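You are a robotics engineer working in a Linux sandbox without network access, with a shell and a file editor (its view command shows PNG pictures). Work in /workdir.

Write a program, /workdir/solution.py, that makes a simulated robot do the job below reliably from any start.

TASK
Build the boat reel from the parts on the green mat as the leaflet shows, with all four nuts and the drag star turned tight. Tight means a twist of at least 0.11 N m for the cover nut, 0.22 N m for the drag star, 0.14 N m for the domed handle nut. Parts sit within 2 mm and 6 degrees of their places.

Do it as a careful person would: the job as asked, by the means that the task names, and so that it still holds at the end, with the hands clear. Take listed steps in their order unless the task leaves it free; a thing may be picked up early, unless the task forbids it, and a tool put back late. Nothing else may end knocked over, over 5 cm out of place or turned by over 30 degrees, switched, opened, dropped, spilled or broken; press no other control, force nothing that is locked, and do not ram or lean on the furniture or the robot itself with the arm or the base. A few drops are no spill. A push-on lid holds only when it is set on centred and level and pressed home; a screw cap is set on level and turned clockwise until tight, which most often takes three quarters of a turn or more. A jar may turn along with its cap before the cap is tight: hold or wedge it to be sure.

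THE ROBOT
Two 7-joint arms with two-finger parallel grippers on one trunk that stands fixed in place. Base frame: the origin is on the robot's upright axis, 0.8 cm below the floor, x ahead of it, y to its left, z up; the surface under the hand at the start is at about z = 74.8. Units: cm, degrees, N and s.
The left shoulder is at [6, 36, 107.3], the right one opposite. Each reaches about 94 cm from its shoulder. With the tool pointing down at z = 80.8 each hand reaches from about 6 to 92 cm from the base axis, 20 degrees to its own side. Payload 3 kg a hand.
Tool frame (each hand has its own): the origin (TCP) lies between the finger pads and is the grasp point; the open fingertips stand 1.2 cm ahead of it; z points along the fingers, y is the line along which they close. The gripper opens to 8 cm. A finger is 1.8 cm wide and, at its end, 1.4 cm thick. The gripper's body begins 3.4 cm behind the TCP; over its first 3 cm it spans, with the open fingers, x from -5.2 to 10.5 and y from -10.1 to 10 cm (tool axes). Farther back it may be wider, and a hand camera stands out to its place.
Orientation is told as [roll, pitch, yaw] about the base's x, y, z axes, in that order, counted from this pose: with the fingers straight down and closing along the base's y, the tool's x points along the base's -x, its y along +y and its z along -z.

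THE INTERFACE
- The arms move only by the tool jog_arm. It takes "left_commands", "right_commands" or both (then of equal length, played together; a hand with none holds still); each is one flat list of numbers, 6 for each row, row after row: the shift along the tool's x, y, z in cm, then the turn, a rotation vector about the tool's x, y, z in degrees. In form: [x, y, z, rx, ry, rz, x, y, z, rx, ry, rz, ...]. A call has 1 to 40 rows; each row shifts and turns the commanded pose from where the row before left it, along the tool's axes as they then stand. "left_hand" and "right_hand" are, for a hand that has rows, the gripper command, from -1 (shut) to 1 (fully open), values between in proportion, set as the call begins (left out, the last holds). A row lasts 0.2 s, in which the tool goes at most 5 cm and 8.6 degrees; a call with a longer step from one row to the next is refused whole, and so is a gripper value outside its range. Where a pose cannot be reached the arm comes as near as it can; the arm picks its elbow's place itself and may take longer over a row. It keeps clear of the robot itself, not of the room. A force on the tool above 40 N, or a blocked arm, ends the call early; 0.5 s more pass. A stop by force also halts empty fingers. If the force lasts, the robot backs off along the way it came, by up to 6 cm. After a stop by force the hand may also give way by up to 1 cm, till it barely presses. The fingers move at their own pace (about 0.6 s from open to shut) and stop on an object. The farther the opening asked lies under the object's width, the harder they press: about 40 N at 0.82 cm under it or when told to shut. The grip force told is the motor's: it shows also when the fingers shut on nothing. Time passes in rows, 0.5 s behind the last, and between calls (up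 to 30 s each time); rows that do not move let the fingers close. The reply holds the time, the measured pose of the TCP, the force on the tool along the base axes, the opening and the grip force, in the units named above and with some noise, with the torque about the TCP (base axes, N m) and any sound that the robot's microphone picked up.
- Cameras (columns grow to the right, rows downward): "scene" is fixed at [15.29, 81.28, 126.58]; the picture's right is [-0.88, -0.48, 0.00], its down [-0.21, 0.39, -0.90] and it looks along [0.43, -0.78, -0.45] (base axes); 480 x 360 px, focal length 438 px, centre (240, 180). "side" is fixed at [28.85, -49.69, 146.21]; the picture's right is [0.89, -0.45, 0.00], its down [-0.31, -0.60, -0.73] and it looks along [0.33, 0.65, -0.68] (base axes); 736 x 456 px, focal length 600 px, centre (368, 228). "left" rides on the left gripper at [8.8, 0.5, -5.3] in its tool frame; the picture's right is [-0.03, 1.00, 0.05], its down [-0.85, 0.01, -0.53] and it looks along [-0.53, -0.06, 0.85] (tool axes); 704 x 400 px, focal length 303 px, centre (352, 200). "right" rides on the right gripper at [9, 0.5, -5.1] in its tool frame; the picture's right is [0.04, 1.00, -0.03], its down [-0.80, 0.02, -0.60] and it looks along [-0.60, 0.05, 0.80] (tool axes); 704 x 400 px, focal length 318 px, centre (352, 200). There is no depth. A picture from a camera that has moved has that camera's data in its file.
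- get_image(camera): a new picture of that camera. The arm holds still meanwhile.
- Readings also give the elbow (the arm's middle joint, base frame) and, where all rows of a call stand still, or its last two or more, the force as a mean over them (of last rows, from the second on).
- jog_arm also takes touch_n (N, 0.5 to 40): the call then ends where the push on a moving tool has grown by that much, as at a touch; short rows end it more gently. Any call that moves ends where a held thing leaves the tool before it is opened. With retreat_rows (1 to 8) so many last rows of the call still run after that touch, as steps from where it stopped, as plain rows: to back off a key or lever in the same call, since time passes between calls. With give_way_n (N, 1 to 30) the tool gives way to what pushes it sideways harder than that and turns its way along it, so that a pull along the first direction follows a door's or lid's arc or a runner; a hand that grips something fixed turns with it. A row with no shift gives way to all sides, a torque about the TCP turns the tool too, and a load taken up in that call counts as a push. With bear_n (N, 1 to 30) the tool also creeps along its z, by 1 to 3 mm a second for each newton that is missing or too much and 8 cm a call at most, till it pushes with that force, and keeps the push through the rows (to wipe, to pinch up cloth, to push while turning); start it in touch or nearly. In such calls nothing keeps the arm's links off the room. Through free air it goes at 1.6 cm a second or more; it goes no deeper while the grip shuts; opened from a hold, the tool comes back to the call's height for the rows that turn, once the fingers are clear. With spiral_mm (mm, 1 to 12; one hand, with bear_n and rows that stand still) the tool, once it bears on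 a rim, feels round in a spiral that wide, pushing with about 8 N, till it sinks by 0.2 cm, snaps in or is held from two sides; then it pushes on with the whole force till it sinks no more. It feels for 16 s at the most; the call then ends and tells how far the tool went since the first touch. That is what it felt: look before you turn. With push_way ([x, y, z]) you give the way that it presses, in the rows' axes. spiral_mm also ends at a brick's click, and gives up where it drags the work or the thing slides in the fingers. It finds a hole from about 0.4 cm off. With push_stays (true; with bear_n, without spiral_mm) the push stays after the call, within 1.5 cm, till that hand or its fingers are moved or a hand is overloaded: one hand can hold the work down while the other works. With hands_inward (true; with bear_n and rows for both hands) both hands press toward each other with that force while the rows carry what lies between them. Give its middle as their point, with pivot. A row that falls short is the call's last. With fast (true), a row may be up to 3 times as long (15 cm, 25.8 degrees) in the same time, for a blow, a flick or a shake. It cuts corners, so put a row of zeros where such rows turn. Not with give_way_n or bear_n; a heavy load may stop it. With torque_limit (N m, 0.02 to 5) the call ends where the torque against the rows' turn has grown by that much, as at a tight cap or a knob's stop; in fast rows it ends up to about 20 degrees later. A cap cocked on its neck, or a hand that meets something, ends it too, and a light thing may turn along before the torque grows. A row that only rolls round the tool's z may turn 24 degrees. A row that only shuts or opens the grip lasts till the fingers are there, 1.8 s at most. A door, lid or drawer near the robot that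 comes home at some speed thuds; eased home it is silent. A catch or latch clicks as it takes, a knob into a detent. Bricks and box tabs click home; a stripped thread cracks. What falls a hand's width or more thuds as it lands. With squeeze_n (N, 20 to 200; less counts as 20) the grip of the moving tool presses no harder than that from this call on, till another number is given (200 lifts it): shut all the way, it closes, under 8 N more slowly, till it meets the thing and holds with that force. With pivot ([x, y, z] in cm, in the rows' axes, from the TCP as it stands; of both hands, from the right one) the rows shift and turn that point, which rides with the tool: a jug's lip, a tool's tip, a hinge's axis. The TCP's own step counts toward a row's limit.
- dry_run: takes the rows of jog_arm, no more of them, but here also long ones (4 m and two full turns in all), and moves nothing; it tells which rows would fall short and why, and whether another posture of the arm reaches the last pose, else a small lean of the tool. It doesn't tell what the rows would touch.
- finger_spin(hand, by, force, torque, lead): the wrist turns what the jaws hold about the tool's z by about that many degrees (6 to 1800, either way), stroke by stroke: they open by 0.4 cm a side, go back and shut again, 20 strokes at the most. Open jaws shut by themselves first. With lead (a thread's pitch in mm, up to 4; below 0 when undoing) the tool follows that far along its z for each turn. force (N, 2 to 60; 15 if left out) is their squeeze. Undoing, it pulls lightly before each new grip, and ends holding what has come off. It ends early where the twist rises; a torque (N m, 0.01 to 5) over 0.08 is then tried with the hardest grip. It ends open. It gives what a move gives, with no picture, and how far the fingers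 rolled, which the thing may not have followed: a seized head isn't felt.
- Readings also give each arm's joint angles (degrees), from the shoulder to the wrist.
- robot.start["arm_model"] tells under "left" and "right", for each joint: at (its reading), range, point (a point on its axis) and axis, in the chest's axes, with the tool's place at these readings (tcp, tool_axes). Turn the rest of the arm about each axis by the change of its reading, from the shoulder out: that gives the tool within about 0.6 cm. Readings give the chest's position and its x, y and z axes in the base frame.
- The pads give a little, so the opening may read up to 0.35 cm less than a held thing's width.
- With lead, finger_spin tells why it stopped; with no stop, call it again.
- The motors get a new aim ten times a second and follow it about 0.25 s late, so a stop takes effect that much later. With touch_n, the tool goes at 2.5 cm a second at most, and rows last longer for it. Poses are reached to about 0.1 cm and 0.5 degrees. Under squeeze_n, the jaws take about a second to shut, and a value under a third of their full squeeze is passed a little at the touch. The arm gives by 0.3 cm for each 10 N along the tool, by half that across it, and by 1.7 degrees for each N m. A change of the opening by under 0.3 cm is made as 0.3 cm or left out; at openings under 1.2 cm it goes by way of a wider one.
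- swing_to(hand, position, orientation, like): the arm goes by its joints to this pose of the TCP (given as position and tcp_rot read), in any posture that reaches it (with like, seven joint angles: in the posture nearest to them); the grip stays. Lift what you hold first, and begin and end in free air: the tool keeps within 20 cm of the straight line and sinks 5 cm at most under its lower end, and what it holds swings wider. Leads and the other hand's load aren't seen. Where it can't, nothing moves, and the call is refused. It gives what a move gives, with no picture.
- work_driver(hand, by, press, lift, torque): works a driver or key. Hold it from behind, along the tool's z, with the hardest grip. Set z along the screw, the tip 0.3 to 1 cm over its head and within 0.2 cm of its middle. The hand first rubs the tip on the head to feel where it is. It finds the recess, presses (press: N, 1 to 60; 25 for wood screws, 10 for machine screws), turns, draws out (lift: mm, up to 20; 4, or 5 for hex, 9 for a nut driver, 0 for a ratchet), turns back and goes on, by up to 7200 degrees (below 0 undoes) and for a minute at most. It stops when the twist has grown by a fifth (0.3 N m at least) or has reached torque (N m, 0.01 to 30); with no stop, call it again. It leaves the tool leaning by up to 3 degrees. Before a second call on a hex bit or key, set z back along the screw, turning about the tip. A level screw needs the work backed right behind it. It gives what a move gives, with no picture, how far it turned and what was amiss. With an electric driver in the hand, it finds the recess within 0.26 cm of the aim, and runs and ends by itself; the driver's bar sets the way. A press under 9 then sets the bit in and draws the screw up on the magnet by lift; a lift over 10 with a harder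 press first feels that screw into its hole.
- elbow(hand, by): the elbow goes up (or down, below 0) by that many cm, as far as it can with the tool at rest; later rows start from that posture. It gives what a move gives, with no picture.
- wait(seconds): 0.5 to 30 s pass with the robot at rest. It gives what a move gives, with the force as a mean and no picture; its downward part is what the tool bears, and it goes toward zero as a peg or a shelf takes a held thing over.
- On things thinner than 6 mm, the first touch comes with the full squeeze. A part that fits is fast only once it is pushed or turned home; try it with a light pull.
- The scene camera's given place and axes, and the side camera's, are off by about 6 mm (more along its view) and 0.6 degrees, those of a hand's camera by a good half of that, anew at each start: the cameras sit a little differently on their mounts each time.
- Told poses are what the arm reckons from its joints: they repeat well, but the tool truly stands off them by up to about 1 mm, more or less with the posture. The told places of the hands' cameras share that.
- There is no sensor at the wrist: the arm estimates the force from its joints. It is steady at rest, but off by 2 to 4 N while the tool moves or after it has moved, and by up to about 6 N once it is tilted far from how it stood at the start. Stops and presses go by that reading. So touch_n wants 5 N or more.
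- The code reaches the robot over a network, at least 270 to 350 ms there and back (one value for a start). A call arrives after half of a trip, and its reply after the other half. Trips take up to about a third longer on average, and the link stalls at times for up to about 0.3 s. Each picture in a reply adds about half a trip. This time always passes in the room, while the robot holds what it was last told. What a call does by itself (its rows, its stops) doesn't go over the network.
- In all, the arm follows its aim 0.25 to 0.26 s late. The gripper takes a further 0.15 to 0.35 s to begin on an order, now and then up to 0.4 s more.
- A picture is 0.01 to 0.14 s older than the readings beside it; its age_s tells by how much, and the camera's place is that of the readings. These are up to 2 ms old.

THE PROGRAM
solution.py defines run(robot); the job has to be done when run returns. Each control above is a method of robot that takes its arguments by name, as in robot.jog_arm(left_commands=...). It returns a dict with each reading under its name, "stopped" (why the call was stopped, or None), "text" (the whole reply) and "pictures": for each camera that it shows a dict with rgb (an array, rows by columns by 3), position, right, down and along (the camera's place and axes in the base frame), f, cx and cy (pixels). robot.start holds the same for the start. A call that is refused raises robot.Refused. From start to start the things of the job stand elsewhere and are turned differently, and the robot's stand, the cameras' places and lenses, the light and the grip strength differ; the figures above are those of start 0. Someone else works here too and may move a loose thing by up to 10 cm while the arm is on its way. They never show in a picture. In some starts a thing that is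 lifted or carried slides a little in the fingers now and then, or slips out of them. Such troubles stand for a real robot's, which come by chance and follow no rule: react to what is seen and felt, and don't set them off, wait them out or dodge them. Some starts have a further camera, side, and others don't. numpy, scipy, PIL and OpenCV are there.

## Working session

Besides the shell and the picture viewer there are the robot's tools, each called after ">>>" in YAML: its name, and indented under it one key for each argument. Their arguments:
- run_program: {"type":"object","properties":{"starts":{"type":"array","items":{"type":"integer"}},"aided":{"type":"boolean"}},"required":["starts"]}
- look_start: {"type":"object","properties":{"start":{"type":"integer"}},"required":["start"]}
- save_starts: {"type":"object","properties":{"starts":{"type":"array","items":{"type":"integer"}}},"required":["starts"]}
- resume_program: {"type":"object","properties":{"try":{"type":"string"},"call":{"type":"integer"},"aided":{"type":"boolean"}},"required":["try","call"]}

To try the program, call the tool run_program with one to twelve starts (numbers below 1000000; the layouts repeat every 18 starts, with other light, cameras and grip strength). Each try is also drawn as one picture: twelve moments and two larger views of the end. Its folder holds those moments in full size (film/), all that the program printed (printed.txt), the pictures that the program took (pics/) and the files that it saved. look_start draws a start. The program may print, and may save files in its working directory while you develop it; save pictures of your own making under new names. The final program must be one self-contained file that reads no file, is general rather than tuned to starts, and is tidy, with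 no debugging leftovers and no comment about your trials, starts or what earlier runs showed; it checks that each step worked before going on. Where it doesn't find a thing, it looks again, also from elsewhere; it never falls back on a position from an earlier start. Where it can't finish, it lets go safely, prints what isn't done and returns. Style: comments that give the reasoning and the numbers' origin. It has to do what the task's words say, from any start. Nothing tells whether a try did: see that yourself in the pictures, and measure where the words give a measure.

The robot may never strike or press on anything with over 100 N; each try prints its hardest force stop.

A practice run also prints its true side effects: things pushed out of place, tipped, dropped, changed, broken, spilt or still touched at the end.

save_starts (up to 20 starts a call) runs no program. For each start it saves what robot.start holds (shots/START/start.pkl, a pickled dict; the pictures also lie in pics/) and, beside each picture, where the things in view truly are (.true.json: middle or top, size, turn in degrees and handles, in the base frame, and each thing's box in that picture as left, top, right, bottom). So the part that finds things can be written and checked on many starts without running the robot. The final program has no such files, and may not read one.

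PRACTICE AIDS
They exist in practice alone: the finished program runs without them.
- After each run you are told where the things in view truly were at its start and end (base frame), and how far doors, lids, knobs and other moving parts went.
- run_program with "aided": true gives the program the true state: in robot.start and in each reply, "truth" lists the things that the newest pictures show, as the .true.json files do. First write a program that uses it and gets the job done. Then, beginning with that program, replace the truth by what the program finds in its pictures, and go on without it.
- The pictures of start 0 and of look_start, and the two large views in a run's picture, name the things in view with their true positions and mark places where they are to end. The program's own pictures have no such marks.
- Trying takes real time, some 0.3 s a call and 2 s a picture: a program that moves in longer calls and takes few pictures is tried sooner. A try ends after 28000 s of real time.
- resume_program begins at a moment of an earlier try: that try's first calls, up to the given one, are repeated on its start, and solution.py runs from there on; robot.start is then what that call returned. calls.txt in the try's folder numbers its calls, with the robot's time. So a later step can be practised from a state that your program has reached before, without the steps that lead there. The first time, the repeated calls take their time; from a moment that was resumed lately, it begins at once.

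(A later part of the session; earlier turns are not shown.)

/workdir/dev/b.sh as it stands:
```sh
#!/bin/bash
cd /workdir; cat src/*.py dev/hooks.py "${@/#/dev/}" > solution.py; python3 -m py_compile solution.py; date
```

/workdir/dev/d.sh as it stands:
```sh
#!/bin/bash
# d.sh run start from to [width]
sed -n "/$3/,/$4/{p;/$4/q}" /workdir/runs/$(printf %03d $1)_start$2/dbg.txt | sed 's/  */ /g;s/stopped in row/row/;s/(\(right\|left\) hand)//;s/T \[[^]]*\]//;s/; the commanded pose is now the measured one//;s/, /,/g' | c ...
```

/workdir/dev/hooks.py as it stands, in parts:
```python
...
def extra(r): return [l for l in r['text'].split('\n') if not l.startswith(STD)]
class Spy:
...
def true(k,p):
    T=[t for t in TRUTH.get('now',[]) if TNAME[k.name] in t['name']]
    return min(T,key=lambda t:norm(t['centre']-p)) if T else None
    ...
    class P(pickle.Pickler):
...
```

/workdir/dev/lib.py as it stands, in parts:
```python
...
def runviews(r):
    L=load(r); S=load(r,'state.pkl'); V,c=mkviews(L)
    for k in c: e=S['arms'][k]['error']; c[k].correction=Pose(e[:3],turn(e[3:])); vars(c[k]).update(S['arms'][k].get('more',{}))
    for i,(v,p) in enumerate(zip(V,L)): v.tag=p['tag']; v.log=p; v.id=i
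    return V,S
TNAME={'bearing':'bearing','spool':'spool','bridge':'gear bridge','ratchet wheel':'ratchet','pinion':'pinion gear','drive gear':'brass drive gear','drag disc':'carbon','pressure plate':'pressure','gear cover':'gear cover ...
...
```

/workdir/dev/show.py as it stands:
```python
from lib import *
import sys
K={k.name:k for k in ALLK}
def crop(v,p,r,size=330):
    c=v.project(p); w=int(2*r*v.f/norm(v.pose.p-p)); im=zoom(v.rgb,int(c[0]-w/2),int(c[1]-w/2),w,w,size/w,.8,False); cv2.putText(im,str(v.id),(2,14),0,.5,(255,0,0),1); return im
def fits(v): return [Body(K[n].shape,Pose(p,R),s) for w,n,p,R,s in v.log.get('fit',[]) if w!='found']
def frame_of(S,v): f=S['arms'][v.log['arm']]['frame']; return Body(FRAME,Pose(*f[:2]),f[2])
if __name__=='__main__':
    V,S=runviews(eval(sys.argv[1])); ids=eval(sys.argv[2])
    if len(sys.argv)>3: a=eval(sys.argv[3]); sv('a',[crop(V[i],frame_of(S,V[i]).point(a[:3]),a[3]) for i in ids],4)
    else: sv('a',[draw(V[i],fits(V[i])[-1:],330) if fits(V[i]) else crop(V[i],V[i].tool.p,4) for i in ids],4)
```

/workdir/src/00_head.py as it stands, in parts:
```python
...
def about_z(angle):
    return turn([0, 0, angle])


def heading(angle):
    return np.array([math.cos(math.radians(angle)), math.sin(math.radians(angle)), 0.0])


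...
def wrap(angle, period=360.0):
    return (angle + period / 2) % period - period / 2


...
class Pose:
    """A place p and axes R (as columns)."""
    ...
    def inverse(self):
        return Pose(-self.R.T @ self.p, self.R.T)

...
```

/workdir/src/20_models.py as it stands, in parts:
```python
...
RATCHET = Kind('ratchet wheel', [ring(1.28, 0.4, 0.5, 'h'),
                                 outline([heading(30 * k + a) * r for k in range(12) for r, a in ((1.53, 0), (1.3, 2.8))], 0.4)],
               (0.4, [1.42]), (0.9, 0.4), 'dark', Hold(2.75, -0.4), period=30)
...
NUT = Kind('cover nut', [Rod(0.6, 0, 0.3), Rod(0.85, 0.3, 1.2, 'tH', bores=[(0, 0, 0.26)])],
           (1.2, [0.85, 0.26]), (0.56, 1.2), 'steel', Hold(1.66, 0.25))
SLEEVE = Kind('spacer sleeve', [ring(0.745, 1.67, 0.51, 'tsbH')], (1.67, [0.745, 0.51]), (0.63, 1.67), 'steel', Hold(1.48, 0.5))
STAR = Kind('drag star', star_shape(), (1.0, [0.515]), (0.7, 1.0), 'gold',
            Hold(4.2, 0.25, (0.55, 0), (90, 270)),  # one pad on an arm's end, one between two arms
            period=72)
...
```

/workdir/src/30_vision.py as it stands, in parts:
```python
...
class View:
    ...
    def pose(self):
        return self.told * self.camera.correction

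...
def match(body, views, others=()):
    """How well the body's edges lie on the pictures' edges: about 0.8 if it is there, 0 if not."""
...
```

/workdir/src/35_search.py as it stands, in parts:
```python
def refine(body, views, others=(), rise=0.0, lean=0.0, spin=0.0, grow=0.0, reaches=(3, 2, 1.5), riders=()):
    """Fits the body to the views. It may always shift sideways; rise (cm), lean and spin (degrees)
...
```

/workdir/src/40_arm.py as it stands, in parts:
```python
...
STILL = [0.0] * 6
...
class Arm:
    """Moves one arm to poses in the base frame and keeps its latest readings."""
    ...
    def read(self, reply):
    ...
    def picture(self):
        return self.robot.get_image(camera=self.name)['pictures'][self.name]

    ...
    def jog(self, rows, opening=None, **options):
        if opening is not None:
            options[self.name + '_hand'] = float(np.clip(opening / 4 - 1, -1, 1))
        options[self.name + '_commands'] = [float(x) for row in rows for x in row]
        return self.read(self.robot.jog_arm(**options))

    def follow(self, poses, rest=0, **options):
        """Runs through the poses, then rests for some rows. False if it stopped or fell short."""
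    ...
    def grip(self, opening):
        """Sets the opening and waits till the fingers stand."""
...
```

View /workdir/v/a.png

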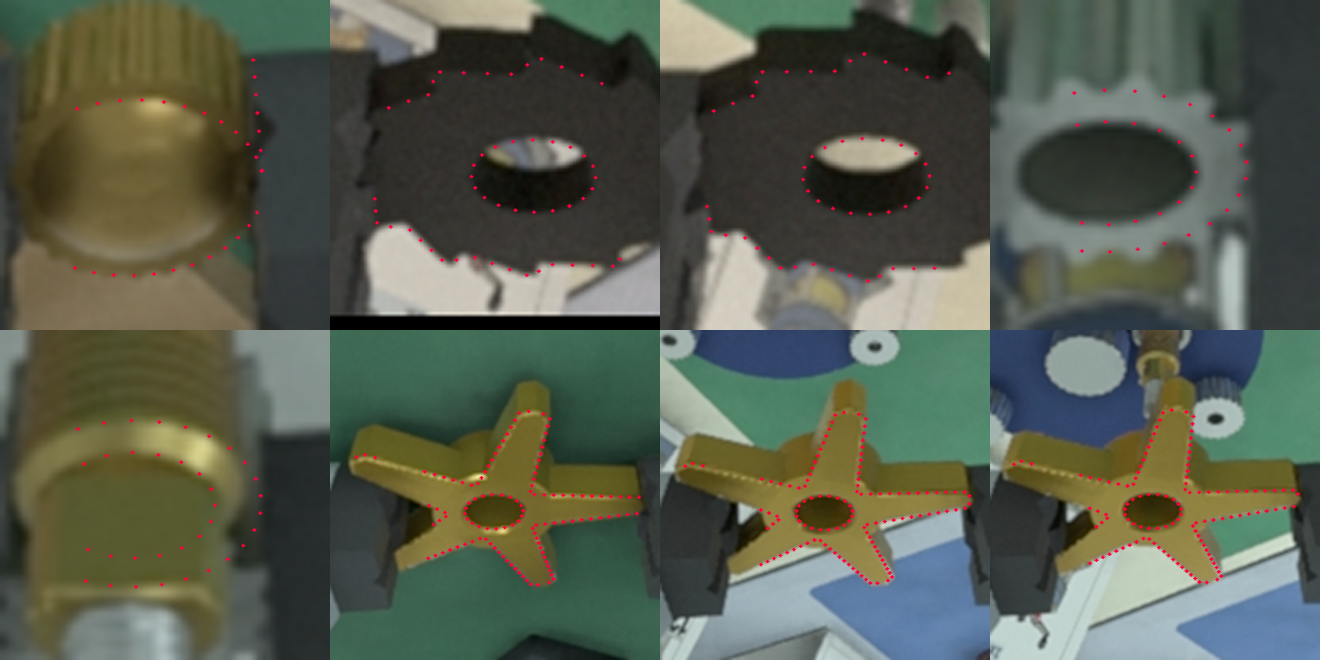

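```bash
cd /workdir && grep -h "SLID\|pressed" runs/022_start4[12]/dbg.txt | sed 's/  */ /g' | cut -c1-150; echo; dev/d.sh 22 42 "CHECKPOINT 3" "FAILED row" 150 | tail -42
```

```text
pressed [0.09 0.01 3.04]
 SLID 114 cover nut -0.11 0.60 [-0.01 0. 0.12] [-0.2 -0.1 0. ] old err [-0.05 0.03 0.15] t1 new err [-0.06 0.03 0.03] t1
 SLID 137 cover nut -0.02 0.79 [-0.04 0.01 -0.09] [-0.4 -0.3 -0. ] old err [ 0.04 -0.02 -0.07] t0 new err [ 0.06 -0.05 0.02] t0
 SLID 144 cover nut 0.57 0.79 [-0.02 0. 0.06] [-0.1 -1.2 0. ] old err [ 0.02 -0.02 0.05] t0 new err [ 0.03 -0.04 -0.01] t0
 SLID 158 cover nut -0.12 0.81 [ 0.01 -0. 0.51] [ 0.3 -0.5 0. ] old err [-0. -0.01 0.62] t1 new err [-0.01 -0. 0.11] t1
pressed [0.05 0.06 3.31]
 SLID 82 pinion -0.02 0.39 [-0.4 0.11 0.32] [ 0.8 -15.9 0.1] old err [ 0.05 -0.07 -0.02] t0 new err [ 0.47 -0.02 -0.34] t0
 SLID 83 pinion -0.01 0.51 [ 0.76 -0.06 -0.38] [-1.8 23.8 -0.1] old err [-0.1 -0.1 -0.26] t16 new err [ 0.53 -0.19 0.31] t16
 SLID 89 pinion -0.05 0.12 [0.45 0.02 0.92] [-2.1 20.8 0.4] old err [ 0.22 -0.05 -0.1 ] t0 new err [-0.22 0.03 -1.01] t0
 SLID 90 pinion -0.28 0.56 [ 0.92 -0. 0.78] [ 0. 19.1 -0.2] old err [-0.28 0.11 -0.72] t21 new err [ 0.29 -0.01 -1.77] t21
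 SLID 100 pinion -0.03 0.24 [0.48 0.01 0.8 ] [-0.4 23.6 0.1] old err [ 0.05 -0.02 -0.05] t0 new err [-0.43 0.07 -0.86] t0
 SLID 101 pinion -0.33 0.68 [-0.68 0. -0.53] [ 0.2 -16.2 -0.1] old err [-0.11 0.02 -0.53] t24 new err [-0.45 0.26 0.22] t24
 SLID 107 pinion -0.01 0.36 [-0.33 0.08 0.28] [ 0.3 -13.5 0. ] old err [ 0.01 -0.04 -0.08] t0 new err [ 0.34 -0.01 -0.36] t0
 SLID 108 pinion -0.02 0.67 [ 0.66 -0.09 -0.45] [-0.2 15.6 -0. ] old err [-0.05 -0.05 -0.16] t13 new err [ 0.44 -0.29 0.42] t13

 frame [-0.04 -0. 0.13] -0.06
 [208] r [70.02,-9.12,90.58] [-0.1,0.0,32.4] F [-1.0,0.6,3.2]  w 2.58 27.1 
 [209] r {'touch_n': 6} [69.99,-9.08,86.46] [-0.1,0.0,31.9] F [1.1,0.6,2.9]  w 2.58 27.1 
 felt ratchet wheel (0,0) [-0.02 -0.01 11.3 ] to 11.26 w 2.58
 [210] r {'right_hand': -0.13} [69.98,-9.09,86.38] [-0.1,0.0,31.9] F [1.4,2.3,2.8]  w 3.48 0.0 
 [211] r [69.98,-9.08,88.9] [-0.1,0.0,31.9] F [1.9,-1.6,0.1]  w 3.48 0.1 
 [213] r [69.98,-9.08,95.91] [-0.1,0.0,31.8] F [-0.5,-0.8,1.3]  w 3.48 0.0 
 placed 70 ratchet wheel 0.71 rise 0.05 lean 0.4 err [-0.02 -0.04 -0.09] t0
CHECKPOINT 4 214 1090s
MOVE pinion ('right','cost 5.0 tilt 0 rake 0.0 yaw 2 stroke 0')
 [215] r [63.64,0.25,85.65] [-0.2,0.2,-0.1] F [1.8,-0.4,0.7]  w 3.48 0.1 
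 [216] r {'right_hand': -0.29} [63.64,0.24,85.66] [-0.2,0.2,0.0] F [1.7,-0.5,0.7]  w 2.78 0.0 
 sighted 72 pinion 0.81 [63.28 0.09 74.79] t0 err [-0.22 -0.01 0.39] t0
 [218] r {'touch_n': 6} [63.3,0.04,79.18] [0.2,0.0,0.0] F [1.2,0.4,1.0]  w 2.78 0.1 
 sighted 73 pinion -0.38 [63.04 0.1 75.22] t0 err [-1.06 -9.1 0.82] t0
FAILED it is not where it was seen before
 [220] r {'right_hand': -0.29} [63.3,0.04,79.19] [0.2,0.0,0.0] F [1.2,0.3,1.0]  w 2.78 0.0 
 [221] r [63.3,0.01,83.19] [0.2,0.0,0.0] F [0.8,0.3,0.4]  w 2.78 0.0 
CHECKPOINT 4 221 1109s
 [222] r [62.51,-4.64,90.81] [0.2,31.8,161.2] F [0.7,1.0,-0.4]  w 2.78 0.0 
 [224] r [40.51,-60.12,108.51] [-0.1,0.2,-35.1] F [0.0,1.1,0.0]  w 2.78 0.1 
 [225] l [69.64,10.15,90.3] [-0.2,31.9,64.0] F [-2.1,0.4,-0.7]  w 2.88 0.1 
 [227] l [60.1,-2.87,90.31] [0.3,31.8,-35.1] F [-1.0,-0.1,0.7]  w 2.88 0.1 
 found 76 pinion 0.81 [64.13 9.27 74.46] t4 err [0.03 0.07 0.06] t0
MOVE pinion ('right','cost 5.3 tilt 0 rake 0.0 yaw 2 stroke 0')
 [229] l [40.45,60.11,108.47] [-0.3,-0.2,35.0] F [-0.9,-0.7,-0.2]  w 2.88 0.0 
 [231] r [64.09,9.32,85.3] [0.2,0.0,130.0] F [-0.4,0.7,0.5]  w 2.78 0.0 
 [232] r {'right_hand': -0.29} [64.1,9.3,85.32] [0.1,0.0,130.0] F [-0.2,0.7,0.5]  w 2.78 0.1 
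 sighted 77 pinion 0.80 [64.15 9.17 74.46] t0 err [ 0.05 -0.03 0.06] t0
 [234] r {'touch_n': 6} [64.16,9.16,78.86] [0.1,0.0,130.0] F [2.0,1.5,1.1]  w 2.78 0.0 
 sighted 78 pinion 0.70 [64.1 9.22 74.33] t0 err [ 0. 0.02 -0.07] t0
 [236] r {'touch_n': 6} [64.08,9.26,76.22] [0.1,0.0,130.0] F [1.7,0.0,2.7]  w 2.78 0.1 
 sighted 79 pinion 0.65 [64.1 9.23 74.33] t0 err [-0. 0.03 -0.07] t0
 [238] r {'right_hand': -1.0} [64.07,9.26,76.22] [0.1,0.0,130.0] F [1.6,0.0,2.6]  w 1.44 27.8 
 gripped 80 pinion 0.63 w -0.08 load [ 0.06 -0. -0.02] err [-0. 0.01 -0.07] t0
 [240] r [64.09,9.19,78.71] [0.2,0.0,130.0] F [1.9,-0.6,0.3]  w 1.44 26.8 
 [241] r [72.87,-9.46,90.53] [0.2,-0.1,-8.5] F [0.5,-0.7,1.4]  w 1.44 27.6 
 held 81 pinion 0.64 0.57 [ 0.27 -0.03 -0. ] [ 1.1 7.6 -0.1] old err [ 0.11 -0.04 -0.05] t0 new err [-0.17 -0.03 -0.05] t0
 [243] r {'touch_n': 8} [72.82,-9.38,86.95] [-0.4,-0.2,-9.0] F [0.6,-2.0,0.9]  w 1.44 27.5 
 SLID 82 pinion -0.02 0.39 [-0.4 0.11 0.32] [ 0.8 -15.9 0.1] old err [ 0.05 -0.07 -0.02] t0 new err [ 0.47 -0.02 -0.34] t0
 frame [-0.02 0.01 0.1 ] -0.13
FAILED row 1 steps farther than a row can; nothing moved
```

```bash
cd /workdir && dev/d.sh 22 41 "CHECKPOINT 9" "XXX" 150 | grep -v '^ \[' | awk '/stroke/{printf "%s ", $2; next}{print}' | grep -v "sighted" | head -60
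```

```text
CHECKPOINT 9 287 1290s
 gripped 105 cover nut 0.81 w -0.10 load [-0.04 -0. 0.03] err [0.03 0. 0.07] t0
 held 106 cover nut 0.81 0.82 [ 0.01 -0.02 0. ] [ 0.8 0.3 -0. ] old err [-0.01 0.04 0.06] t0 new err [-0. 0.02 0.06] t0
 held 107 cover nut 0.81 0.81 [ 0.01 -0.02 -0. ] [ 0.8 0.2 -0. ] old err [ 0.03 -0.03 0.13] t0 new err [ 0.04 -0.05 0.13] t0
 frame [-0.02 0.01 0.12] -0.17
 felt cover nut (0,0) [ 0. 0.05 11.14] to 10.60 w 1.50
261 260 260 260 261 260 99 260 261 26 260 6 3 45 5  placed 108 cover nut 0.89 rise 0.05 lean 0.6 err [ 0.05 0.05 -0.05] t0
CHECKPOINT 10 338 1471s
 gripped 113 cover nut 0.79 w -0.08 load [ 0.05 -0. 0.04] err [-0.03 0.09 0.05] t0
 SLID 114 cover nut -0.11 0.60 [-0.01 0. 0.12] [-0.2 -0.1 0. ] old err [-0.05 0.03 0.15] t1 new err [-0.06 0.03 0.03] t1
 held 115 cover nut 0.77 0.78 [-0. -0.02 0. ] [ 0.8 -0.1 0. ] old err [-0.02 0.03 0.09] t1 new err [-0.02 0.05 0.09] t1
 frame [0.02 0. 0.14] 0.04
 felt cover nut (0,0) [ 0.01 -0.03 11.16] to 10.60 w 1.52
130 130 131 131 131 131 131 131 131 131 131 131 131 130 131 131 131 120 26 131 131 130 5 130 24 47 130 4 130 130 130 FAILED it turns on without getting tight
CHECKPOINT 10 420 1827s
 gripped 119 cover nut 0.80 w -0.13 load [ 0.04 -0.01 0.08] err [0.15 0.06 0.03] t0
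FAILED it slipped out of the fingers
CHECKPOINT 10 432 1872s
 found 130 spacer sleeve 0.87 [46.75 30.01 74.85] t0 err [0.05 0.01 0.05] t0
 found 130 handle nut 0.83 [46.23 -5.9 74.85] t1 err [0.03 0.1 0.05] t0
 found 130 handle 0.77 [51.04 1.32 74.88] t0 err [0.04 0.02 0.08] t0
 found 130 drag star 0.74 [40.19 2.84 74.88] t1 err [0.29 0.14 0.08] t0
 found 130 cover nut 0.65 [ 75.88 -20.84 75.07] t2 err [-0.12 0.16 0.27] t0
 found 130 cover nut 0.66 [50.38 2.79 76.03] t96 err [ -5.12 -11.51 -9.07] t0
 gripped 134 cover nut 0.54 w -0.10 load [0.05 0. 0.08] err [ 0.05 -0. 0.08] t0
 held 135 cover nut 0.66 0.65 [-0.01 0.02 -0. ] [-0.8 -0.3 -0. ] old err [0. 0.04 0. ] t0 new err [-0.01 0.03 0. ] t0
 held 136 cover nut 0.80 0.81 [-0. -0. -0.] [-0.1 -0.2 -0. ] old err [-0.05 0.04 0.03] t0 new err [-0.05 0.04 0.03] t0
 frame [-0.02 0. 0.13] 0.17
 felt cover nut (0,0) [ 0.02 0.02 11.83] to 10.60 w 1.50
130  felt cover nut (0.06,0) [ 0.04 -0.01 11.82] to 10.60 w 1.50
130  felt cover nut (-0.06,0) [-0.04 0.05 11.82] to 10.60 w 1.50
130  felt cover nut (0.12,0) [ 0.12 -0.08 11.78] to 10.60 w 1.50
130  felt cover nut (-0.12,0) [-0.04 0.1 11.78] to 10.60 w 1.50
131  felt cover nut (0.03,0.06) [-0.03 -0.06 11.79] to 10.60 w 1.50
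130  felt cover nut (-0.03,-0.06) [ 0.04 0.1 11.73] to 10.60 w 1.50
130  felt cover nut (0.18,0) [ 0.14 -0.06 11.74] to 10.60 w 1.50
130  felt cover nut (-0.18,0) [-0.14 0.18 11.74] to 10.60 w 1.50
130 FAILED its thread does not take
 SLID 137 cover nut -0.02 0.79 [-0.04 0.01 -0.09] [-0.4 -0.3 -0. ] old err [ 0.04 -0.02 -0.07] t0 new err [ 0.06 -0.05 0.02] t0
CHECKPOINT 10 524 2383s
 gripped 141 cover nut 0.82 w -0.10 load [0.06 0. 0. ] err [ 0.07 -0.01 0.02] t0
 held 142 cover nut 0.73 0.72 [-0. 0.01 -0. ] [-0.8 -0.5 0. ] old err [-0.07 0.07 -0.01] t0 new err [-0.08 0.06 -0.01] t0
 held 143 cover nut 0.76 0.76 [-0.02 -0. -0. ] [-0. -0.8 0. ] old err [-0.05 0.03 0. ] t0 new err [-0.06 0.04 0. ] t0
 frame [-0.02 -0.01 0.13] 0.05
 felt cover nut (0,0) [ 0.04 -0.02 11.79] to 10.60 w 1.50
131  felt cover nut (0.06,0) [ 0.15 -0.02 11.76] to 10.60 w 1.50
131  felt cover nut (-0.06,0) [-0.11 0.1 11.75] to 10.60 w 1.50
131  felt cover nut (0.12,0) [ 0.12 -0.09 11.74] to 10.60 w 1.50
131  felt cover nut (-0.12,0) [-0.04 0.1 11.74] to 10.60 w 1.52
130  felt cover nut (0.03,0.06) [ 0.02 -0.1 11.69] to 10.60 w 1.52
130  felt cover nut (-0.03,-0.06) [ 0.06 0.08 11.67] to 10.60 w 1.52
131  felt cover nut (0.18,0) [ 0.16 -0.06 11.66] to 10.60 w 1.52
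131  felt cover nut (-0.18,0) [-0.09 0.13 11.63] to 10.60 w 1.52
130 FAILED its thread does not take
 SLID 144 cover nut 0.57 0.79 [-0.02 0. 0.06] [-0.1 -1.2 0. ] old err [ 0.02 -0.02 0.05] t0 new err [ 0.03 -0.04 -0.01] t0
CHECKPOINT 10 589 2820s
 gripped 148 cover nut 0.83 w -0.10 load [-0.03 0. 0.12] err [ 0.01 -0.06 0.03] t0
 held 149 cover nut 0.64 0.64 [ 0.06 0.01 -0.03] [-0.5 0.1 0. ] old err [-0.06 0.1 0.07] t0 new err [-0.02 0.06 0.1 ] t0
 held 150 cover nut 0.77 0.78 [ 0. 0.01 -0. ] [-0.8 -0.5 -0. ] old err [-0.03 0.06 0.03] t0 new err [-0.04 0.05 0.03] t0
 frame [-0.02 -0.01 0.15] 0.02
```

```bash
cd /workdir && sed -n '/\[392\]/,/FAILED/p' runs/022_start41/dbg.txt | grep "torque_limit\|stroke" | sed "s/  */ /g;s/{[^}]*}//;s/; the commanded.*//;s/stopped in row/row/;s/(\(right\|left\) hand)//;s/, /,/g" | grep -v stroke | cut -c1-190; echo; sed -n '/CHECKPOINT 9/,/CHECKPOINT 10/p' runs/022_start41/dbg.txt | grep "hand': -1" | tail -9 | sed "s/  */ /g;s/{[^}]*}//;s/; the commanded.*//;s/stopped in row/row/;s/(\(right\|left\) hand)//;s/, /,/g" | cut -c1-130; dev/d.sh 22 43 "CHECKPOINT 9" "XXX" 150 | awk '/ stroke -?[0-9]+ -?[0-9]+ /{printf "%s ", $2; next}/MOVE/{print "";print}'
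```

```text
 [392] r  [55.48,14.32,86.62] [0.2,-0.2,27.0] F [-2.8,3.0,-0.8] T [-0.29,-0.12,0.12] w 1.5 23.3 row 8 : the torque grew by the amount asked
 [394] r  [55.47,14.32,86.59] [0.1,0.0,120.5] F [-1.5,3.5,-0.1] T [-0.3,-0.05,0.16] w 1.5 22.9 row 5 : the torque grew by the amount asked
 [396] r  [55.45,14.29,86.57] [0.1,0.0,16.0] F [-1.5,3.3,-1.0] T [-0.51,-0.18,-0.01] w 1.5 23.1 
 [398] r  [55.47,14.3,86.61] [0.2,0.0,16.2] F [0.2,2.7,-1.9] T [-0.37,0.01,0.16] w 1.5 22.7 
 [400] r  [55.46,14.3,86.59] [0.0,-0.1,16.4] F [-2.2,1.3,0.0] T [-0.15,-0.13,0.02] w 1.52 22.9 
 [402] r  [55.47,14.34,86.57] [-0.1,0.0,141.0] F [-0.5,0.8,-1.3] T [-0.15,-0.06,0.14] w 1.52 23.0 row 4 : the torque grew by the amount asked
 [404] r  [55.44,14.29,86.61] [0.2,0.0,16.1] F [-0.2,5.1,-2.0] T [-0.3,0.11,0.05] w 1.5 22.7 
 [406] r  [55.52,14.23,86.56] [0.0,0.0,122.8] F [0.7,1.9,-0.7] T [-0.13,-0.06,0.05] w 1.5 22.9 row 5 : the torque grew by the amount asked
 [408] r  [55.48,14.31,86.59] [0.0,-0.2,99.1] F [-0.8,2.7,-0.2] T [-0.25,-0.17,0.1] w 1.52 23.3 row 5 : the torque grew by the amount asked
 [410] r  [55.46,14.31,86.61] [0.0,0.3,16.4] F [-0.4,3.7,-1.2] T [-0.34,-0.04,0.13] w 1.52 23.1 
 [412] r  [55.42,14.32,86.66] [0.0,-0.1,143.0] F [-2.0,2.6,-1.6] T [-0.15,-0.14,0.16] w 1.52 22.8 row 4 : the torque grew by the amount asked
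 [414] r  [55.5,14.32,86.67] [0.2,-0.1,16.3] F [-1.8,4.2,-1.7] T [-0.17,0.01,0.05] w 1.5 22.9 
 [416] r  [55.52,14.33,86.63] [0.1,0.0,16.5] F [-1.2,1.4,-0.6] T [-0.16,-0.18,0.11] w 1.5 23.4 
 [418] r  [55.51,14.33,86.66] [0.1,-0.2,16.4] F [-1.3,1.8,0.4] T [-0.16,0.01,0.0] w 1.52 23.2 

 [317] l  [61.64,10.89,86.68] [0.0,-0.1,-37.1] F [-1.2,-1.4,0.6] T [0.38,-0.14,0.01] w 1.5 22.8 row 8 : the torque grew by the amo
 [319] l  [61.58,10.93,86.64] [-0.2,0.1,161.4] F [0.4,-0.7,-0.1] T [0.23,0.06,0.14] w 1.52 23.2 
 [321] l  [61.57,10.93,86.55] [-0.2,0.1,161.2] F [2.6,-0.6,-1.2] T [0.15,0.13,0.25] w 1.52 22.8 
 [323] l  [61.54,10.91,86.54] [0.0,0.1,35.6] F [0.2,2.6,0.8] T [-0.22,0.25,-0.04] w 1.47 23.1 row 5 : the torque grew by the amoun
 [325] l  [61.6,10.92,86.58] [-0.2,0.1,161.3] F [1.5,-2.4,0.7] T [0.26,0.14,-0.08] w 1.47 22.8 
 [327] l  [61.57,10.93,86.56] [0.0,-0.1,55.5] F [0.2,0.5,0.7] T [0.18,0.17,0.06] w 1.52 22.9 row 4 : the torque grew by the amount
 [329] l  [61.57,10.92,86.57] [0.0,-0.1,57.8] F [0.9,-0.5,-0.7] T [0.29,0.21,0.05] w 1.52 22.9 row 4 : the torque grew by the amou
 [331] l  [61.55,10.92,86.59] [0.0,-0.2,15.9] F [1.2,0.1,-0.9] T [0.13,0.1,0.04] w 1.52 23.0 
 [333] l  [61.57,10.93,86.56] [0.0,0.1,56.7] F [0.3,-0.1,-1.0] T [0.29,-0.03,0.07] w 1.52 22.7 row 4 : the torque grew by the amou

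MOVE cover nut ('left','cost 3.9 tilt 0 rake 0.0 yaw 62 stroke 260')
260 260 261 260 261 261 261 24 261 65 7 260 6 10 45 6 
MOVE cover nut ('left','cost 6.2 tilt 0 rake 0.0 yaw 322 stroke 130')
131 130 131 130 131 130 130 130 131 130 130 130 130 5 130 130 79 130 34 5 32 43 7 8 45 12 
MOVE cover nut ('left','cost 7.1 tilt 0 rake 0.0 yaw 347 stroke 130')
130 131 131 131 131 130 130 131 130 130 130 131 131 40 18 130 86 22 54 74 61 1 62 11 12 45 7 
MOVE spacer sleeve ('left','cost 5.6 tilt 0 rake 0.0 yaw 357 stroke 0')

MOVE drag star ('left','cost 4.2 tilt 0 rake 0.0 yaw 152 stroke 260')
260 259 260 259 261 260 260 260 260 216 216 68 220 216 58 7 4 2 
MOVE handle ('left','cost 6.9 tilt 0 rake 0.0 yaw -90 stroke 0')

MOVE handle nut ('left','cost 4.1 tilt 0 rake 0.0 yaw 62 stroke 260')
260 261 261 261 261 261 261 261 64 21 15 33 7 17 104 5 9 45 8 
```

```bash
cd /workdir && grep -ho "sound.*\|heard.*" runs/022_*/dbg.txt | sort | uniq -c; for d in runs/0{10,17,22}_*; do f=$(grep -h "hand': -1" $d/dbg.txt 2>/dev/null | grep -o " w [0-9.]* [0-9.]*" | awk '$2>0.5{s+=$3;n++}END{if(n)print s/n}'); [ -n "$f" ] && echo -n "$d $f; "; done; echo; python3 - <<'E'
import re,numpy as np
for r in ('022_start41','022_start43','017_start18','021_start18'):
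    L=open(f'runs/{r}/dbg.txt').read().split('\n'); cur=[];name=None
    def out():
        if len(cur)>8: print(r,name,' '.join(cur))
    for i,l in enumerate(L):
        if l.startswith('MOVE'): out(); cur=[]; name=l[5:25]
        m=re.match(r'\s+stroke (-?\d+)',l)
        if m:
            t=re.search(r'T \[(.*?)\]',L[i-1]); t2=re.search(r'T \[(.*?)\]',L[i+1])
            if t: cur.append('%s:%d'%(m[1],100*float(t[1].split(',')[2])))
        if 'FAILED it turns' in l: break
    out()
E
```

```text
      1 heard: thud | stopped in row 12 (right hand): the held thing left the tool; the commanded pose is now the measured one
runs/017_start18 40.0667; runs/017_start21 37.8889; runs/022_start41 22.996; runs/022_start42 27.15; runs/022_start43 33.9081; 
022_start41 cover nut ('left', ' 261:-17 260:10 260:-1 260:12 261:11 260:-2 99:1 260:14 261:25 26:-4 260:-8 6:6 3:5 45:4 5:7
022_start41 cover nut ('right',  130:22 130:9 131:14 131:4 131:13 131:5 131:2 131:10 131:-3 131:6 131:9 131:12 131:-8 130:14 131:2 131:13 131:0 120:12 26:16 131:-1 131:16 130:2 5:14 130:5 24:5 47:10 130:13 4:16 130:5 130:11 130:0
022_start43 cover nut ('left', ' 260:11 260:1 261:-32 260:-15 261:-28 261:-16 261:-13 24:-15 261:-2 65:-13 7:5 260:1 6:-4 10:4 45:-8 6:-5
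022_start43 cover nut ('left', ' 131:-15 130:-14 131:-5 130:-26 131:-24 130:-23 130:-19 130:-20 131:-14 130:-14 130:-8 130:-12 130:-2 5:-13 130:-17 130:-23 79:-6 130:-28 34:3 5:-11 32:-22 43:-23 7:-16 8:-7 45:-12 12:-34
022_start43 cover nut ('left', ' 130:-11 131:-17 131:2 131:-19 131:-28 130:-22 130:-11 131:-5 130:-9 130:-28 130:-7 131:-10 131:-16 40:-9 18:-14 130:-15 86:-6 22:-16 54:-28 74:-15 61:-20 1:-4 62:-20 11:-21 12:-2 45:-22 7:-14
022_start43 drag star ('left', ' 260:-19 259:-25 260:-21 259:4 261:-26 260:-2 260:-13 260:8 260:-20 216:-15 216:5 68:3 220:-14 216:-17 58:-35 7:-27 4:-25 2:-36
022_start43 handle nut ('left',  260:1 261:-16 261:-5 261:-9 261:-28 261:-22 261:-9 261:1 64:-5 21:-17 15:-19 33:-14 7:-11 17:-3 104:-18 5:15 9:-5 45:-19 8:-7
```

```bash
cd /workdir && cat > dev/e12.py <<'E'
def run(robot):
    robot=Spy(robot); a=Arm(robot,'right')
    def yaw():
        a.picture(); return true(NUT,a.pose.p)['yaw']
    def roll(by,step=22,**o):
        n=math.ceil(abs(by)/step); r=a.jog([STILL]+[[0,0,0,0,0,by/n]]*n,**o); return r
    def T(): a.read(robot.wait(seconds=.5)); return a.torque[2]
    def hy(): return round(robot.last['right_tcp_rot'][2])
    def to(y): a.grip(2.4); roll(hy()-y)
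    print('start',yaw())
    for step in (22,22,5,2):
        to(140); a.grip(0); roll(100 if step>2 else 60,step); t0=a.torque[2]; t1=T(); t2=T(); a.grip(2.4); t3=T(); print('slip',step,t0,t1,t2,'open',t3,'nut',yaw())
    to(20); a.grip(0); roll(-100); t0=a.torque[2]; a.grip(2.4); print('undo',t0,T(),yaw())
    to(140); a.grip(0); o=[]
    for i in range(15):
        roll(8); o.append((hy(),yaw(),float(a.torque[2])))
    print(o)
    to(140); a.grip(0); roll(100); a.grip(2.4); print('slip',yaw())
    for tq in (0.11,0.2,0.3):
        to(110)
        r=robot.finger_spin(hand='right',by=90,force=60,torque=tq,lead=0.8); a.read(r); print('spin',tq,extra(r),hy(),yaw())
    for lim in (.08,.1,.12,.14):
        o=[]
        for i in range(5):
            to(140); roll(100,opening=0,torque_limit=lim); o.append(140-hy())
        print('lim',lim,o,yaw())
E
dev/b.sh e12.py
```

```text
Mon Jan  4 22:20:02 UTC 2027
```

>>> resume_program:
  try: "022_start41"
  call: 418
  aided: true

```text
start 41: the program ran to its end; ended at 1447 s after 161 calls; force stops 0; side effects: boat nut0 is still touched; picture: runs/023_start41/film.png
truly, at the start (base frame, cm): red sealed bearing middle [38.5, 11.7, 75.3], turned 36.0 degrees; boat reel spool middle [70.2, -6.1, 78.5], turned -88.0 degrees; gear bridge middle [37.1, 31.5, 78.4], turned -46.0 degrees; pinion gear middle [44.3, -19.3, 75.5], turned -47.0 degrees; dark ratchet wheel middle [71.9, -14.8, 76.9], turned -109.0 degrees; brass drive gear middle [37.9, -9.0, 75.3], turned 18.0 degrees; carbon drag disc middle [64.2, -15.0, 76.8], turned 101.0 degrees; pressure plate middle [48.3, -15.0, 75.2], turned 110.0 degrees; gear cover middle [55.2, 27.7, 76.6], turned -52.0 degrees; white spacer sleeve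 middle [46.7, 30.0, 75.6], turned -92.0 degrees; twin grip handle middle [51.0, 1.3, 76.2], turned -50.0 degrees; cover nut middle [35.8, 3.9, 75.4], turned 105.0 degrees; cover nut middle [76.0, -21.0, 75.4], turned 50.0 degrees; cover nut middle [65.8, 16.1, 75.4], turned 92.0 degrees; drag star middle [39.9, 2.7, 75.3], turned -161.0 degrees; domed handle nut middle [46.2, -6.0, 75.5], turned -40.0 degrees
truly, at the end (base frame, cm): red sealed bearing middle [57.5, 10.7, 77.6], turned -40.0 degrees; boat reel spool middle [57.5, 10.7, 80.8], turned 29.0 degrees; gear bridge middle [57.5, 10.6, 85.7], turned -86.0 degrees; dark ratchet wheel middle [55.0, 10.5, 82.8], turned 69.0 degrees; carbon drag disc middle [55.0, 10.4, 84.1], turned 103.0 degrees; pressure plate middle [55.0, 10.5, 84.6], turned -154.0 degrees; gear cover middle [57.5, 10.6, 84.5], turned -86.0 degrees; white spacer sleeve middle [46.7, 30.0, 75.6], turned -92.0 degrees; twin grip handle middle [51.0, 1.3, 76.2], turned -50.0 degrees; cover nut middle [55.5, 14.3, 85.7], turned -97.0 degrees; cover nut middle [76.0, -21.0, 75.4], turned 50.0 degrees; cover nut middle [61.6, 10.9, 85.7], turned -46.0 degrees; drag star middle [39.9, 2.7, 75.3], turned -161.0 degrees; domed handle nut middle [46.2, -6.0, 75.5], turned -40.0 degrees; boat reel parts board middle [67.7, -10.0, 76.0], turned -87.0 degrees; boat reel leaflet middle [88.4, 9.5, 87.1], turned -83.0 degrees
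start -111.0
slip 22 0.06 0.1 0.08 open 0.1 nut -111.0
slip 22 0.11 0.08 0.06 open 0.07 nut -111.0
slip 5 0.09 -0.01 0.08 open 0.06 nut -111.0
slip 2 0.02 -0.02 -0.05 open 0.02 nut -112.0
undo 0.02 0.1 -26.0
[(131, -34.0, 0.05), (123, -42.0, 0.12), (115, -51.0, 0.18), (108, -58.0, 0.12), (100, -67.0, 0.06), (91, -75.0, 0.07), (83, -83.0, 0.1), (76, -90.0, 0.12), (68, -98.0, 0.12), (60, -104.0, 0.16), (52, -104.0, 0.07), (44, -104.0, 0.05), (36, -104.0, 0.08), (28, -104.0, 0.14), (20, -104.0, 0.07)]
slip -110.0
spin 0.11 ['fingers rolled: 2.0', 'strokes: 2', 'stopped: the twist at the wrist rose to the torque asked for'] 104 -110.0
spin 0.2 ['fingers rolled: 90.0', 'strokes: 2'] 20 -111.0
spin 0.3 ['fingers rolled: 90.0', 'strokes: 2'] 20 -111.0
lim 0.08 [19, 4, 1, 2, 4] -96.0
lim 0.1 [6, 4, 6, 5, 14] -107.0
lim 0.12 [14, 12, 1, 15, 14] -105.0
lim 0.14 [9, 10, 0, 9, 19] -97.0
```

```bash
cd /workdir && dev/d.sh 22 43 "CHECKPOINT 13" "CHECKPOINT 14" 130 | tail -14 | grep '^ \['; cat > dev/e13.py <<'E'
def run(robot):
    robot=Spy(robot); a=Arm(robot,'left')
    def yaw():
        a.picture(); return true(STAR,a.pose.p)['yaw']
    a.picture(); c=np.array(true(SLEEVE,a.pose.p)['centre']) if true(SLEEVE,a.pose.p) else np.array([62.75,2.5,0])
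    side=np.sign((c-a.pose.p)@a.pose.R[:,1]); axis=a.pose([0,side*.52,0]); print(c,axis)
    def roll(by,step=8,**o):
        n=math.ceil(abs(by)/step); P=Pose(axis)
        return a.follow([P*Pose(R=about_z(-by*i/n))*P.inverse()*a.aim for i in range(1,n+1)],**o)
    def hy(): return round(robot.last['left_tcp_rot'][2],1)
    print('start',hy(),yaw(),a.torque[2])
    roll(-30); print(hy(),yaw(),a.torque[2]); o=[]; base=None
    for i in range(30):
        roll(3,1); o.append((hy(),yaw(),float(a.torque[2])))
        if i>5 and np.mean([x[2] for x in o[-2:]])>-.13+.55: break
    print(*o)
    for step,lim in ((8,.33),(1,.33),(1,.33),(1,.4),(1,.4)):
        roll(-25); o=[yaw()]
        for i in range(3):
            roll(38,step,torque_limit=lim); o.append((hy(),yaw(),float(a.torque[2])))
        print(step,lim,*o)
E
dev/b.sh e13.py
```

```text
 [588] l {'left_hand': 0.79} [62.5,2.96,86.3] [-0.2,0.2,26.6] F [1.4,-1.5,-1.8]  w 7.15 0.1 
 [589] l {'torque_limit': 0.33,'left_hand': -1.0} [62.64,2.87,86.38] [-0.1,-0.1,20.0] F [3.2,-2.7,0.2]  w 4.26 34.3 row 5 : the to
 [590] l {'left_hand': 0.79} [62.64,2.86,86.38] [-0.1,-0.1,19.9] F [2.2,-1.6,-0.3]  w 7.15 0.0 
 [591] l {'torque_limit': 0.33,'left_hand': -1.0} [62.8,2.91,86.4] [-0.1,-0.2,16.2] F [4.4,-0.3,0.1]  w 4.26 33.3 row 4 : the torq
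 [592] l {'left_hand': 0.79} [62.52,2.8,86.3] [-0.1,-0.2,16.1] F [1.2,-0.8,-0.2]  w 7.15 0.0 
 [593] l {'torque_limit': 0.33,'left_hand': -1.0} [62.93,2.96,86.35] [-0.1,-0.3,13.8] F [8.4,-1.0,-1.2]  w 4.23 33.0 row 4 : the t
 [594] l {'left_hand': 0.21} [62.93,2.96,86.35] [-0.1,-0.3,13.7] F [1.2,-0.3,-1.3]  w 4.83 0.0 
 [595] l [62.69,2.89,88.87] [-0.1,-0.3,14.2] F [0.3,-1.8,-2.3]  w 4.83 0.1 
 [597] l [62.69,2.91,95.86] [-0.2,0.0,14.2] F [3.3,-0.8,-0.8]  w 4.83 0.0 
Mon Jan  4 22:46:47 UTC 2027
```

>>> resume_program:
  try: "022_start43"
  call: 591
  aided: true

```text
start 43: the program crashed; ended at 1724 s after 2 calls; force stops 0; side effects: boat star is still touched; picture: runs/024_start43/film.png
truly, at the start (base frame, cm): red sealed bearing middle [54.7, 1.4, 73.6], turned -90.0 degrees; boat reel spool middle [67.7, -14.0, 76.8], turned -68.0 degrees; gear bridge middle [50.9, 24.0, 76.7], turned -26.0 degrees; pinion gear middle [47.2, 13.2, 73.9], turned -175.0 degrees; dark ratchet wheel middle [72.3, -21.8, 75.3], turned -55.0 degrees; brass drive gear middle [51.4, 9.9, 73.6], turned 165.0 degrees; carbon drag disc middle [65.0, -24.5, 75.2], turned 103.0 degrees; pressure plate middle [74.8, 10.7, 73.6], turned -147.0 degrees; gear cover middle [70.8, 30.7, 75.0], turned -141.0 degrees; white spacer sleeve middle [75.8, 14.9, 74.0], turned -165.0 degrees; twin grip handle middle [45.9, -21.3, 74.6], turned 102.0 degrees; cover nut middle [46.8, -1.9, 73.7], turned -47.0 degrees; cover nut middle [43.5, -6.0, 73.7], turned 112.0 degrees; cover nut middle [63.2, 16.9, 73.7], turned -119.0 degrees; drag star middle [56.6, 14.0, 73.6], turned -117.0 degrees; domed handle nut middle [78.9, -0.3, 73.9], turned 8.0 degrees
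truly, at the end (base frame, cm): red sealed bearing middle [65.3, 2.2, 75.9], turned -145.0 degrees; boat reel spool middle [65.3, 2.2, 79.2], turned -38.0 degrees; gear bridge middle [65.3, 2.2, 84.1], turned -97.0 degrees; pinion gear middle [65.3, 2.2, 81.7], turned -33.0 degrees; dark ratchet wheel middle [62.8, 2.5, 81.2], turned -54.0 degrees; brass drive gear middle [62.8, 2.5, 81.9], turned -155.0 degrees; carbon drag disc middle [62.8, 2.5, 82.4], turned -131.0 degrees; pressure plate middle [62.8, 2.5, 83.0], turned -132.0 degrees; gear cover middle [65.3, 2.2, 82.8], turned -96.0 degrees; white spacer sleeve middle [62.8, 2.5, 84.2], turned 176.0 degrees; twin grip handle middle [45.9, -21.3, 74.6], turned 102.0 degrees; cover nut middle [69.4, 1.7, 84.1], turned 146.0 degrees; cover nut middle [63.1, -1.3, 84.1], turned -118.0 degrees; cover nut middle [64.0, 6.1, 84.1], turned -151.0 degrees; drag star middle [62.6, 2.5, 85.6], turned -179.0 degrees; domed handle nut middle [52.3, -8.8, 73.9], turned -150.0 degrees
[62.8  2.5 84.2] [62.96  2.42 86.41]
Traceback (most recent call last):
  File "solution.py", line 1930, in run
    print('start',hy(),yaw(),a.torque[2])
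                  ~~^^
  File "solution.py", line 1929, in hy
    def hy(): return round(robot.last['left_tcp_rot'][2],1)
                           ~~~~~~~~~~^^^^^^^^^^^^^^^^
KeyError: 'left_tcp_rot'
```

```bash
cd /workdir && sed -i "s/def hy(): return.*/def hy(): return round(azimuth(-a.pose.R[:,0]),1)/; s/axis=a.pose(\[0,side\*.52,0\])/axis=np.array([62.8,2.45,86.4])/" dev/e13.py && dev/b.sh e13.py
```

```text
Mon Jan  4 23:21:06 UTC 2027
```

>>> resume_program:
  try: "022_start43"
  call: 591
  aided: true

```text
start 43: the program ran to its end; ended at 1820 s after 71 calls; force stops 0; side effects: boat star is still touched; picture: runs/025_start43/film.png
truly, at the start (base frame, cm): red sealed bearing middle [54.7, 1.4, 73.6], turned -90.0 degrees; boat reel spool middle [67.7, -14.0, 76.8], turned -68.0 degrees; gear bridge middle [50.9, 24.0, 76.7], turned -26.0 degrees; pinion gear middle [47.2, 13.2, 73.9], turned -175.0 degrees; dark ratchet wheel middle [72.3, -21.8, 75.3], turned -55.0 degrees; brass drive gear middle [51.4, 9.9, 73.6], turned 165.0 degrees; carbon drag disc middle [65.0, -24.5, 75.2], turned 103.0 degrees; pressure plate middle [74.8, 10.7, 73.6], turned -147.0 degrees; gear cover middle [70.8, 30.7, 75.0], turned -141.0 degrees; white spacer sleeve middle [75.8, 14.9, 74.0], turned -165.0 degrees; twin grip handle middle [45.9, -21.3, 74.6], turned 102.0 degrees; cover nut middle [46.8, -1.9, 73.7], turned -47.0 degrees; cover nut middle [43.5, -6.0, 73.7], turned 112.0 degrees; cover nut middle [63.2, 16.9, 73.7], turned -119.0 degrees; drag star middle [56.6, 14.0, 73.6], turned -117.0 degrees; domed handle nut middle [78.9, -0.3, 73.9], turned 8.0 degrees
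truly, at the end (base frame, cm): boat reel spool middle [65.3, 2.2, 79.2], turned -38.0 degrees; gear bridge middle [65.3, 2.2, 84.1], turned -97.0 degrees; gear cover middle [65.3, 2.2, 82.8], turned -97.0 degrees; white spacer sleeve middle [62.7, 2.5, 84.2], turned 175.0 degrees; twin grip handle middle [45.9, -21.3, 74.6], turned 102.0 degrees; cover nut middle [69.4, 1.7, 84.1], turned 146.0 degrees; cover nut middle [63.1, -1.3, 84.1], turned -118.0 degrees; cover nut middle [64.0, 6.1, 84.1], turned -151.0 degrees; drag star middle [62.5, 2.5, 85.6], turned 178.0 degrees; domed handle nut middle [52.3, -8.8, 73.9], turned -150.0 degrees; boat reel parts board middle [66.6, -18.6, 74.3], turned -68.0 degrees; boat reel leaflet middle [93.8, -0.4, 86.8], turned -91.0 degrees; black sealed bearing middle [39.6, -56.4, 73.6], turned -97.0 degrees; black post cap middle [45.4, -56.4, 73.8], turned -94.0 degrees; black post cap middle [46.2, -63.3, 73.8], turned -97.0 degrees; empty purple spool middle [39.9, -71.8, 74.9], turned -97.0 degrees
[62.8  2.5 84.2] [62.8   2.45 86.4 ]
start 16.2 -179.0 -0.25
46.6 -149.0 0.01
(43.6, -152.0, 0.05) (40.6, -155.0, -0.01) (37.6, -158.0, 0.06) (34.8, -161.0, 0.15) (31.7, -164.0, 0.05) (29.0, -166.0, 0.09) (26.2, -169.0, 0.19) (23.2, -172.0, 0.15) (20.3, -175.0, 0.3) (17.5, -178.0, 0.36) (14.3, 179.0, 0.38) (11.5, 176.0, 0.37) (8.6, 175.0, 0.62)
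8 0.33 -162.0 (22.0, -172.0, -0.34) (13.6, -179.0, -0.32) (9.6, -179.0, -0.43)
1 0.33 -154.0 (12.1, -168.0, 0.05) (5.0, -175.0, 0.05) (1.2, -179.0, -0.13)
1 0.33 -153.0 (1.3, -179.0, -0.17) (0.7, -179.0, -0.28) (-0.0, -180.0, -0.25)
1 0.4 -155.0 (7.6, -172.0, -0.01) (-4.9, 175.0, -0.05) (-5.0, 175.0, -0.07)
1 0.4 -160.0 (0.1, -180.0, -0.18) (-1.0, 179.0, -0.19) (-2.3, 178.0, -0.02)
```

```bash
cd /workdir/dev && cat > t_s.py <<'E'
from lib import *
from show import fits
np.set_printoptions(suppress=True,precision=2)
V,S=runviews((22,43))
for k,ids in ((STAR,range(137,144)),(RATCHET,range(51,55))):
  for i in ids:
    v=V[i]; t=[t for t in v.log['truth'] if TNAME[k.name] in t['name']][0]; b=fits(v)[-1]; I=v.tool.inverse()
    ax=np.array([*t['centre'][:2],t['foot_top_z'][0]])-(.24 if k is STAR else 0)*heading(t['yaw'])
    f=refine(b,[v],rise=.5,lean=3,spin=5,reaches=(3,2,1.5,1.5,1.5))
    print(i,'true',I(ax),'%.1f'%wrap(t['yaw']-v.tool.yaw,k.period),'fit',I(b.pose.p),'%.1f'%wrap(b.pose.yaw-v.tool.yaw,k.period),'free',I(f.pose.p),'%.2f %.2f'%(match(b,[v]),match(f,[v])),v.opening)
E
python3 t_s.py; cd ..; dev/d.sh 22 43 "gripped 139" "felt" 120 | grep '^ \['
```

```text
137 true [ 0.04 -0.65  3.95] -17.6 fit [-0.06 -0.59  3.97] -17.9 free [ 0.06 -0.58  3.87] 0.67 0.68 5.38
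138 true [ 0.16 -0.59  1.44] -18.0 fit [ 0.08 -0.54  1.44] -18.1 free [ 0.14 -0.54  1.38] 0.67 0.66 5.38
139 true [ 0.12 -0.51  1.53] -16.0 fit [ 0.08 -0.45  1.44] -16.6 free [ 0.06 -0.44  1.43] 0.60 0.60 4.26
140 true [ 0.26 -0.47  1.51] -11.2 fit [ 0.04 -0.45  1.58] -11.7 free [ 0.45 -0.42  1.34] 0.60 0.58 4.21
141 true [ 0.29 -0.48  1.47] -11.5 fit [ 0.03 -0.44  1.58] -11.3 free [ 0.37 -0.43  1.38] 0.61 0.61 4.21
142 true [-0.02 -0.45  3.78] -13.3 fit [-0.01 -0.45  3.72] -13.5 free [ 0.2  -0.42  3.55] 0.59 0.58 4.83
143 true [-0.04 -0.42 10.78] -13.3 fit [-0.03 -0.42 10.72] -13.5 free [ 0.28 -0.37 10.24] 0.60 0.60 4.83
51 true [ 0.08 -0.07  0.88] 2.7 fit [-0.05 -0.01  0.85] -0.3 free [ 0.01 -0.01  0.81] 0.68 0.67 3.98
52 true [ 0.08 -0.08  0.88] 2.7 fit [-0.05  0.    0.85] -0.7 free [-0.    0.    0.82] 0.72 0.72 2.51
53 true [-0.01 -0.06  0.99] 2.5 fit [-0.05 -0.    0.85] 0.3 free [-0.04 -0.    0.85] 0.73 0.72 2.51
54 true [ 0.01 -0.06  1.1 ] 5.5 fit [-0.08 -0.    1.07] 3.2 free [-0.07 -0.    1.06] 0.68 0.68 2.48
 [527] l [57.27,14.38,77.04] [-0.2,0.1,-63.1] F [-1.0,0.7,-2.2]  w 4.26 33.8 
 [528] l [62.46,2.85,94.0] [-0.1,0.4,54.2] F [-0.4,-0.2,-1.5]  w 4.21 32.1 
 [530] l {'touch_n': 8} [62.53,2.89,90.45] [0.0,0.0,49.4] F [1.4,0.1,-0.5]  w 4.21 32.6 
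 [532] l [62.39,2.85,89.91] [-0.5,0.3,49.4] F [1.3,-1.0,-0.4]  w 4.21 32.5 
 [533] l {'touch_n': 6} [62.43,2.86,88.28] [-0.5,0.3,49.4] F [-0.4,-0.2,0.0]  w 4.21 32.0 row 16 : TOUCH
```

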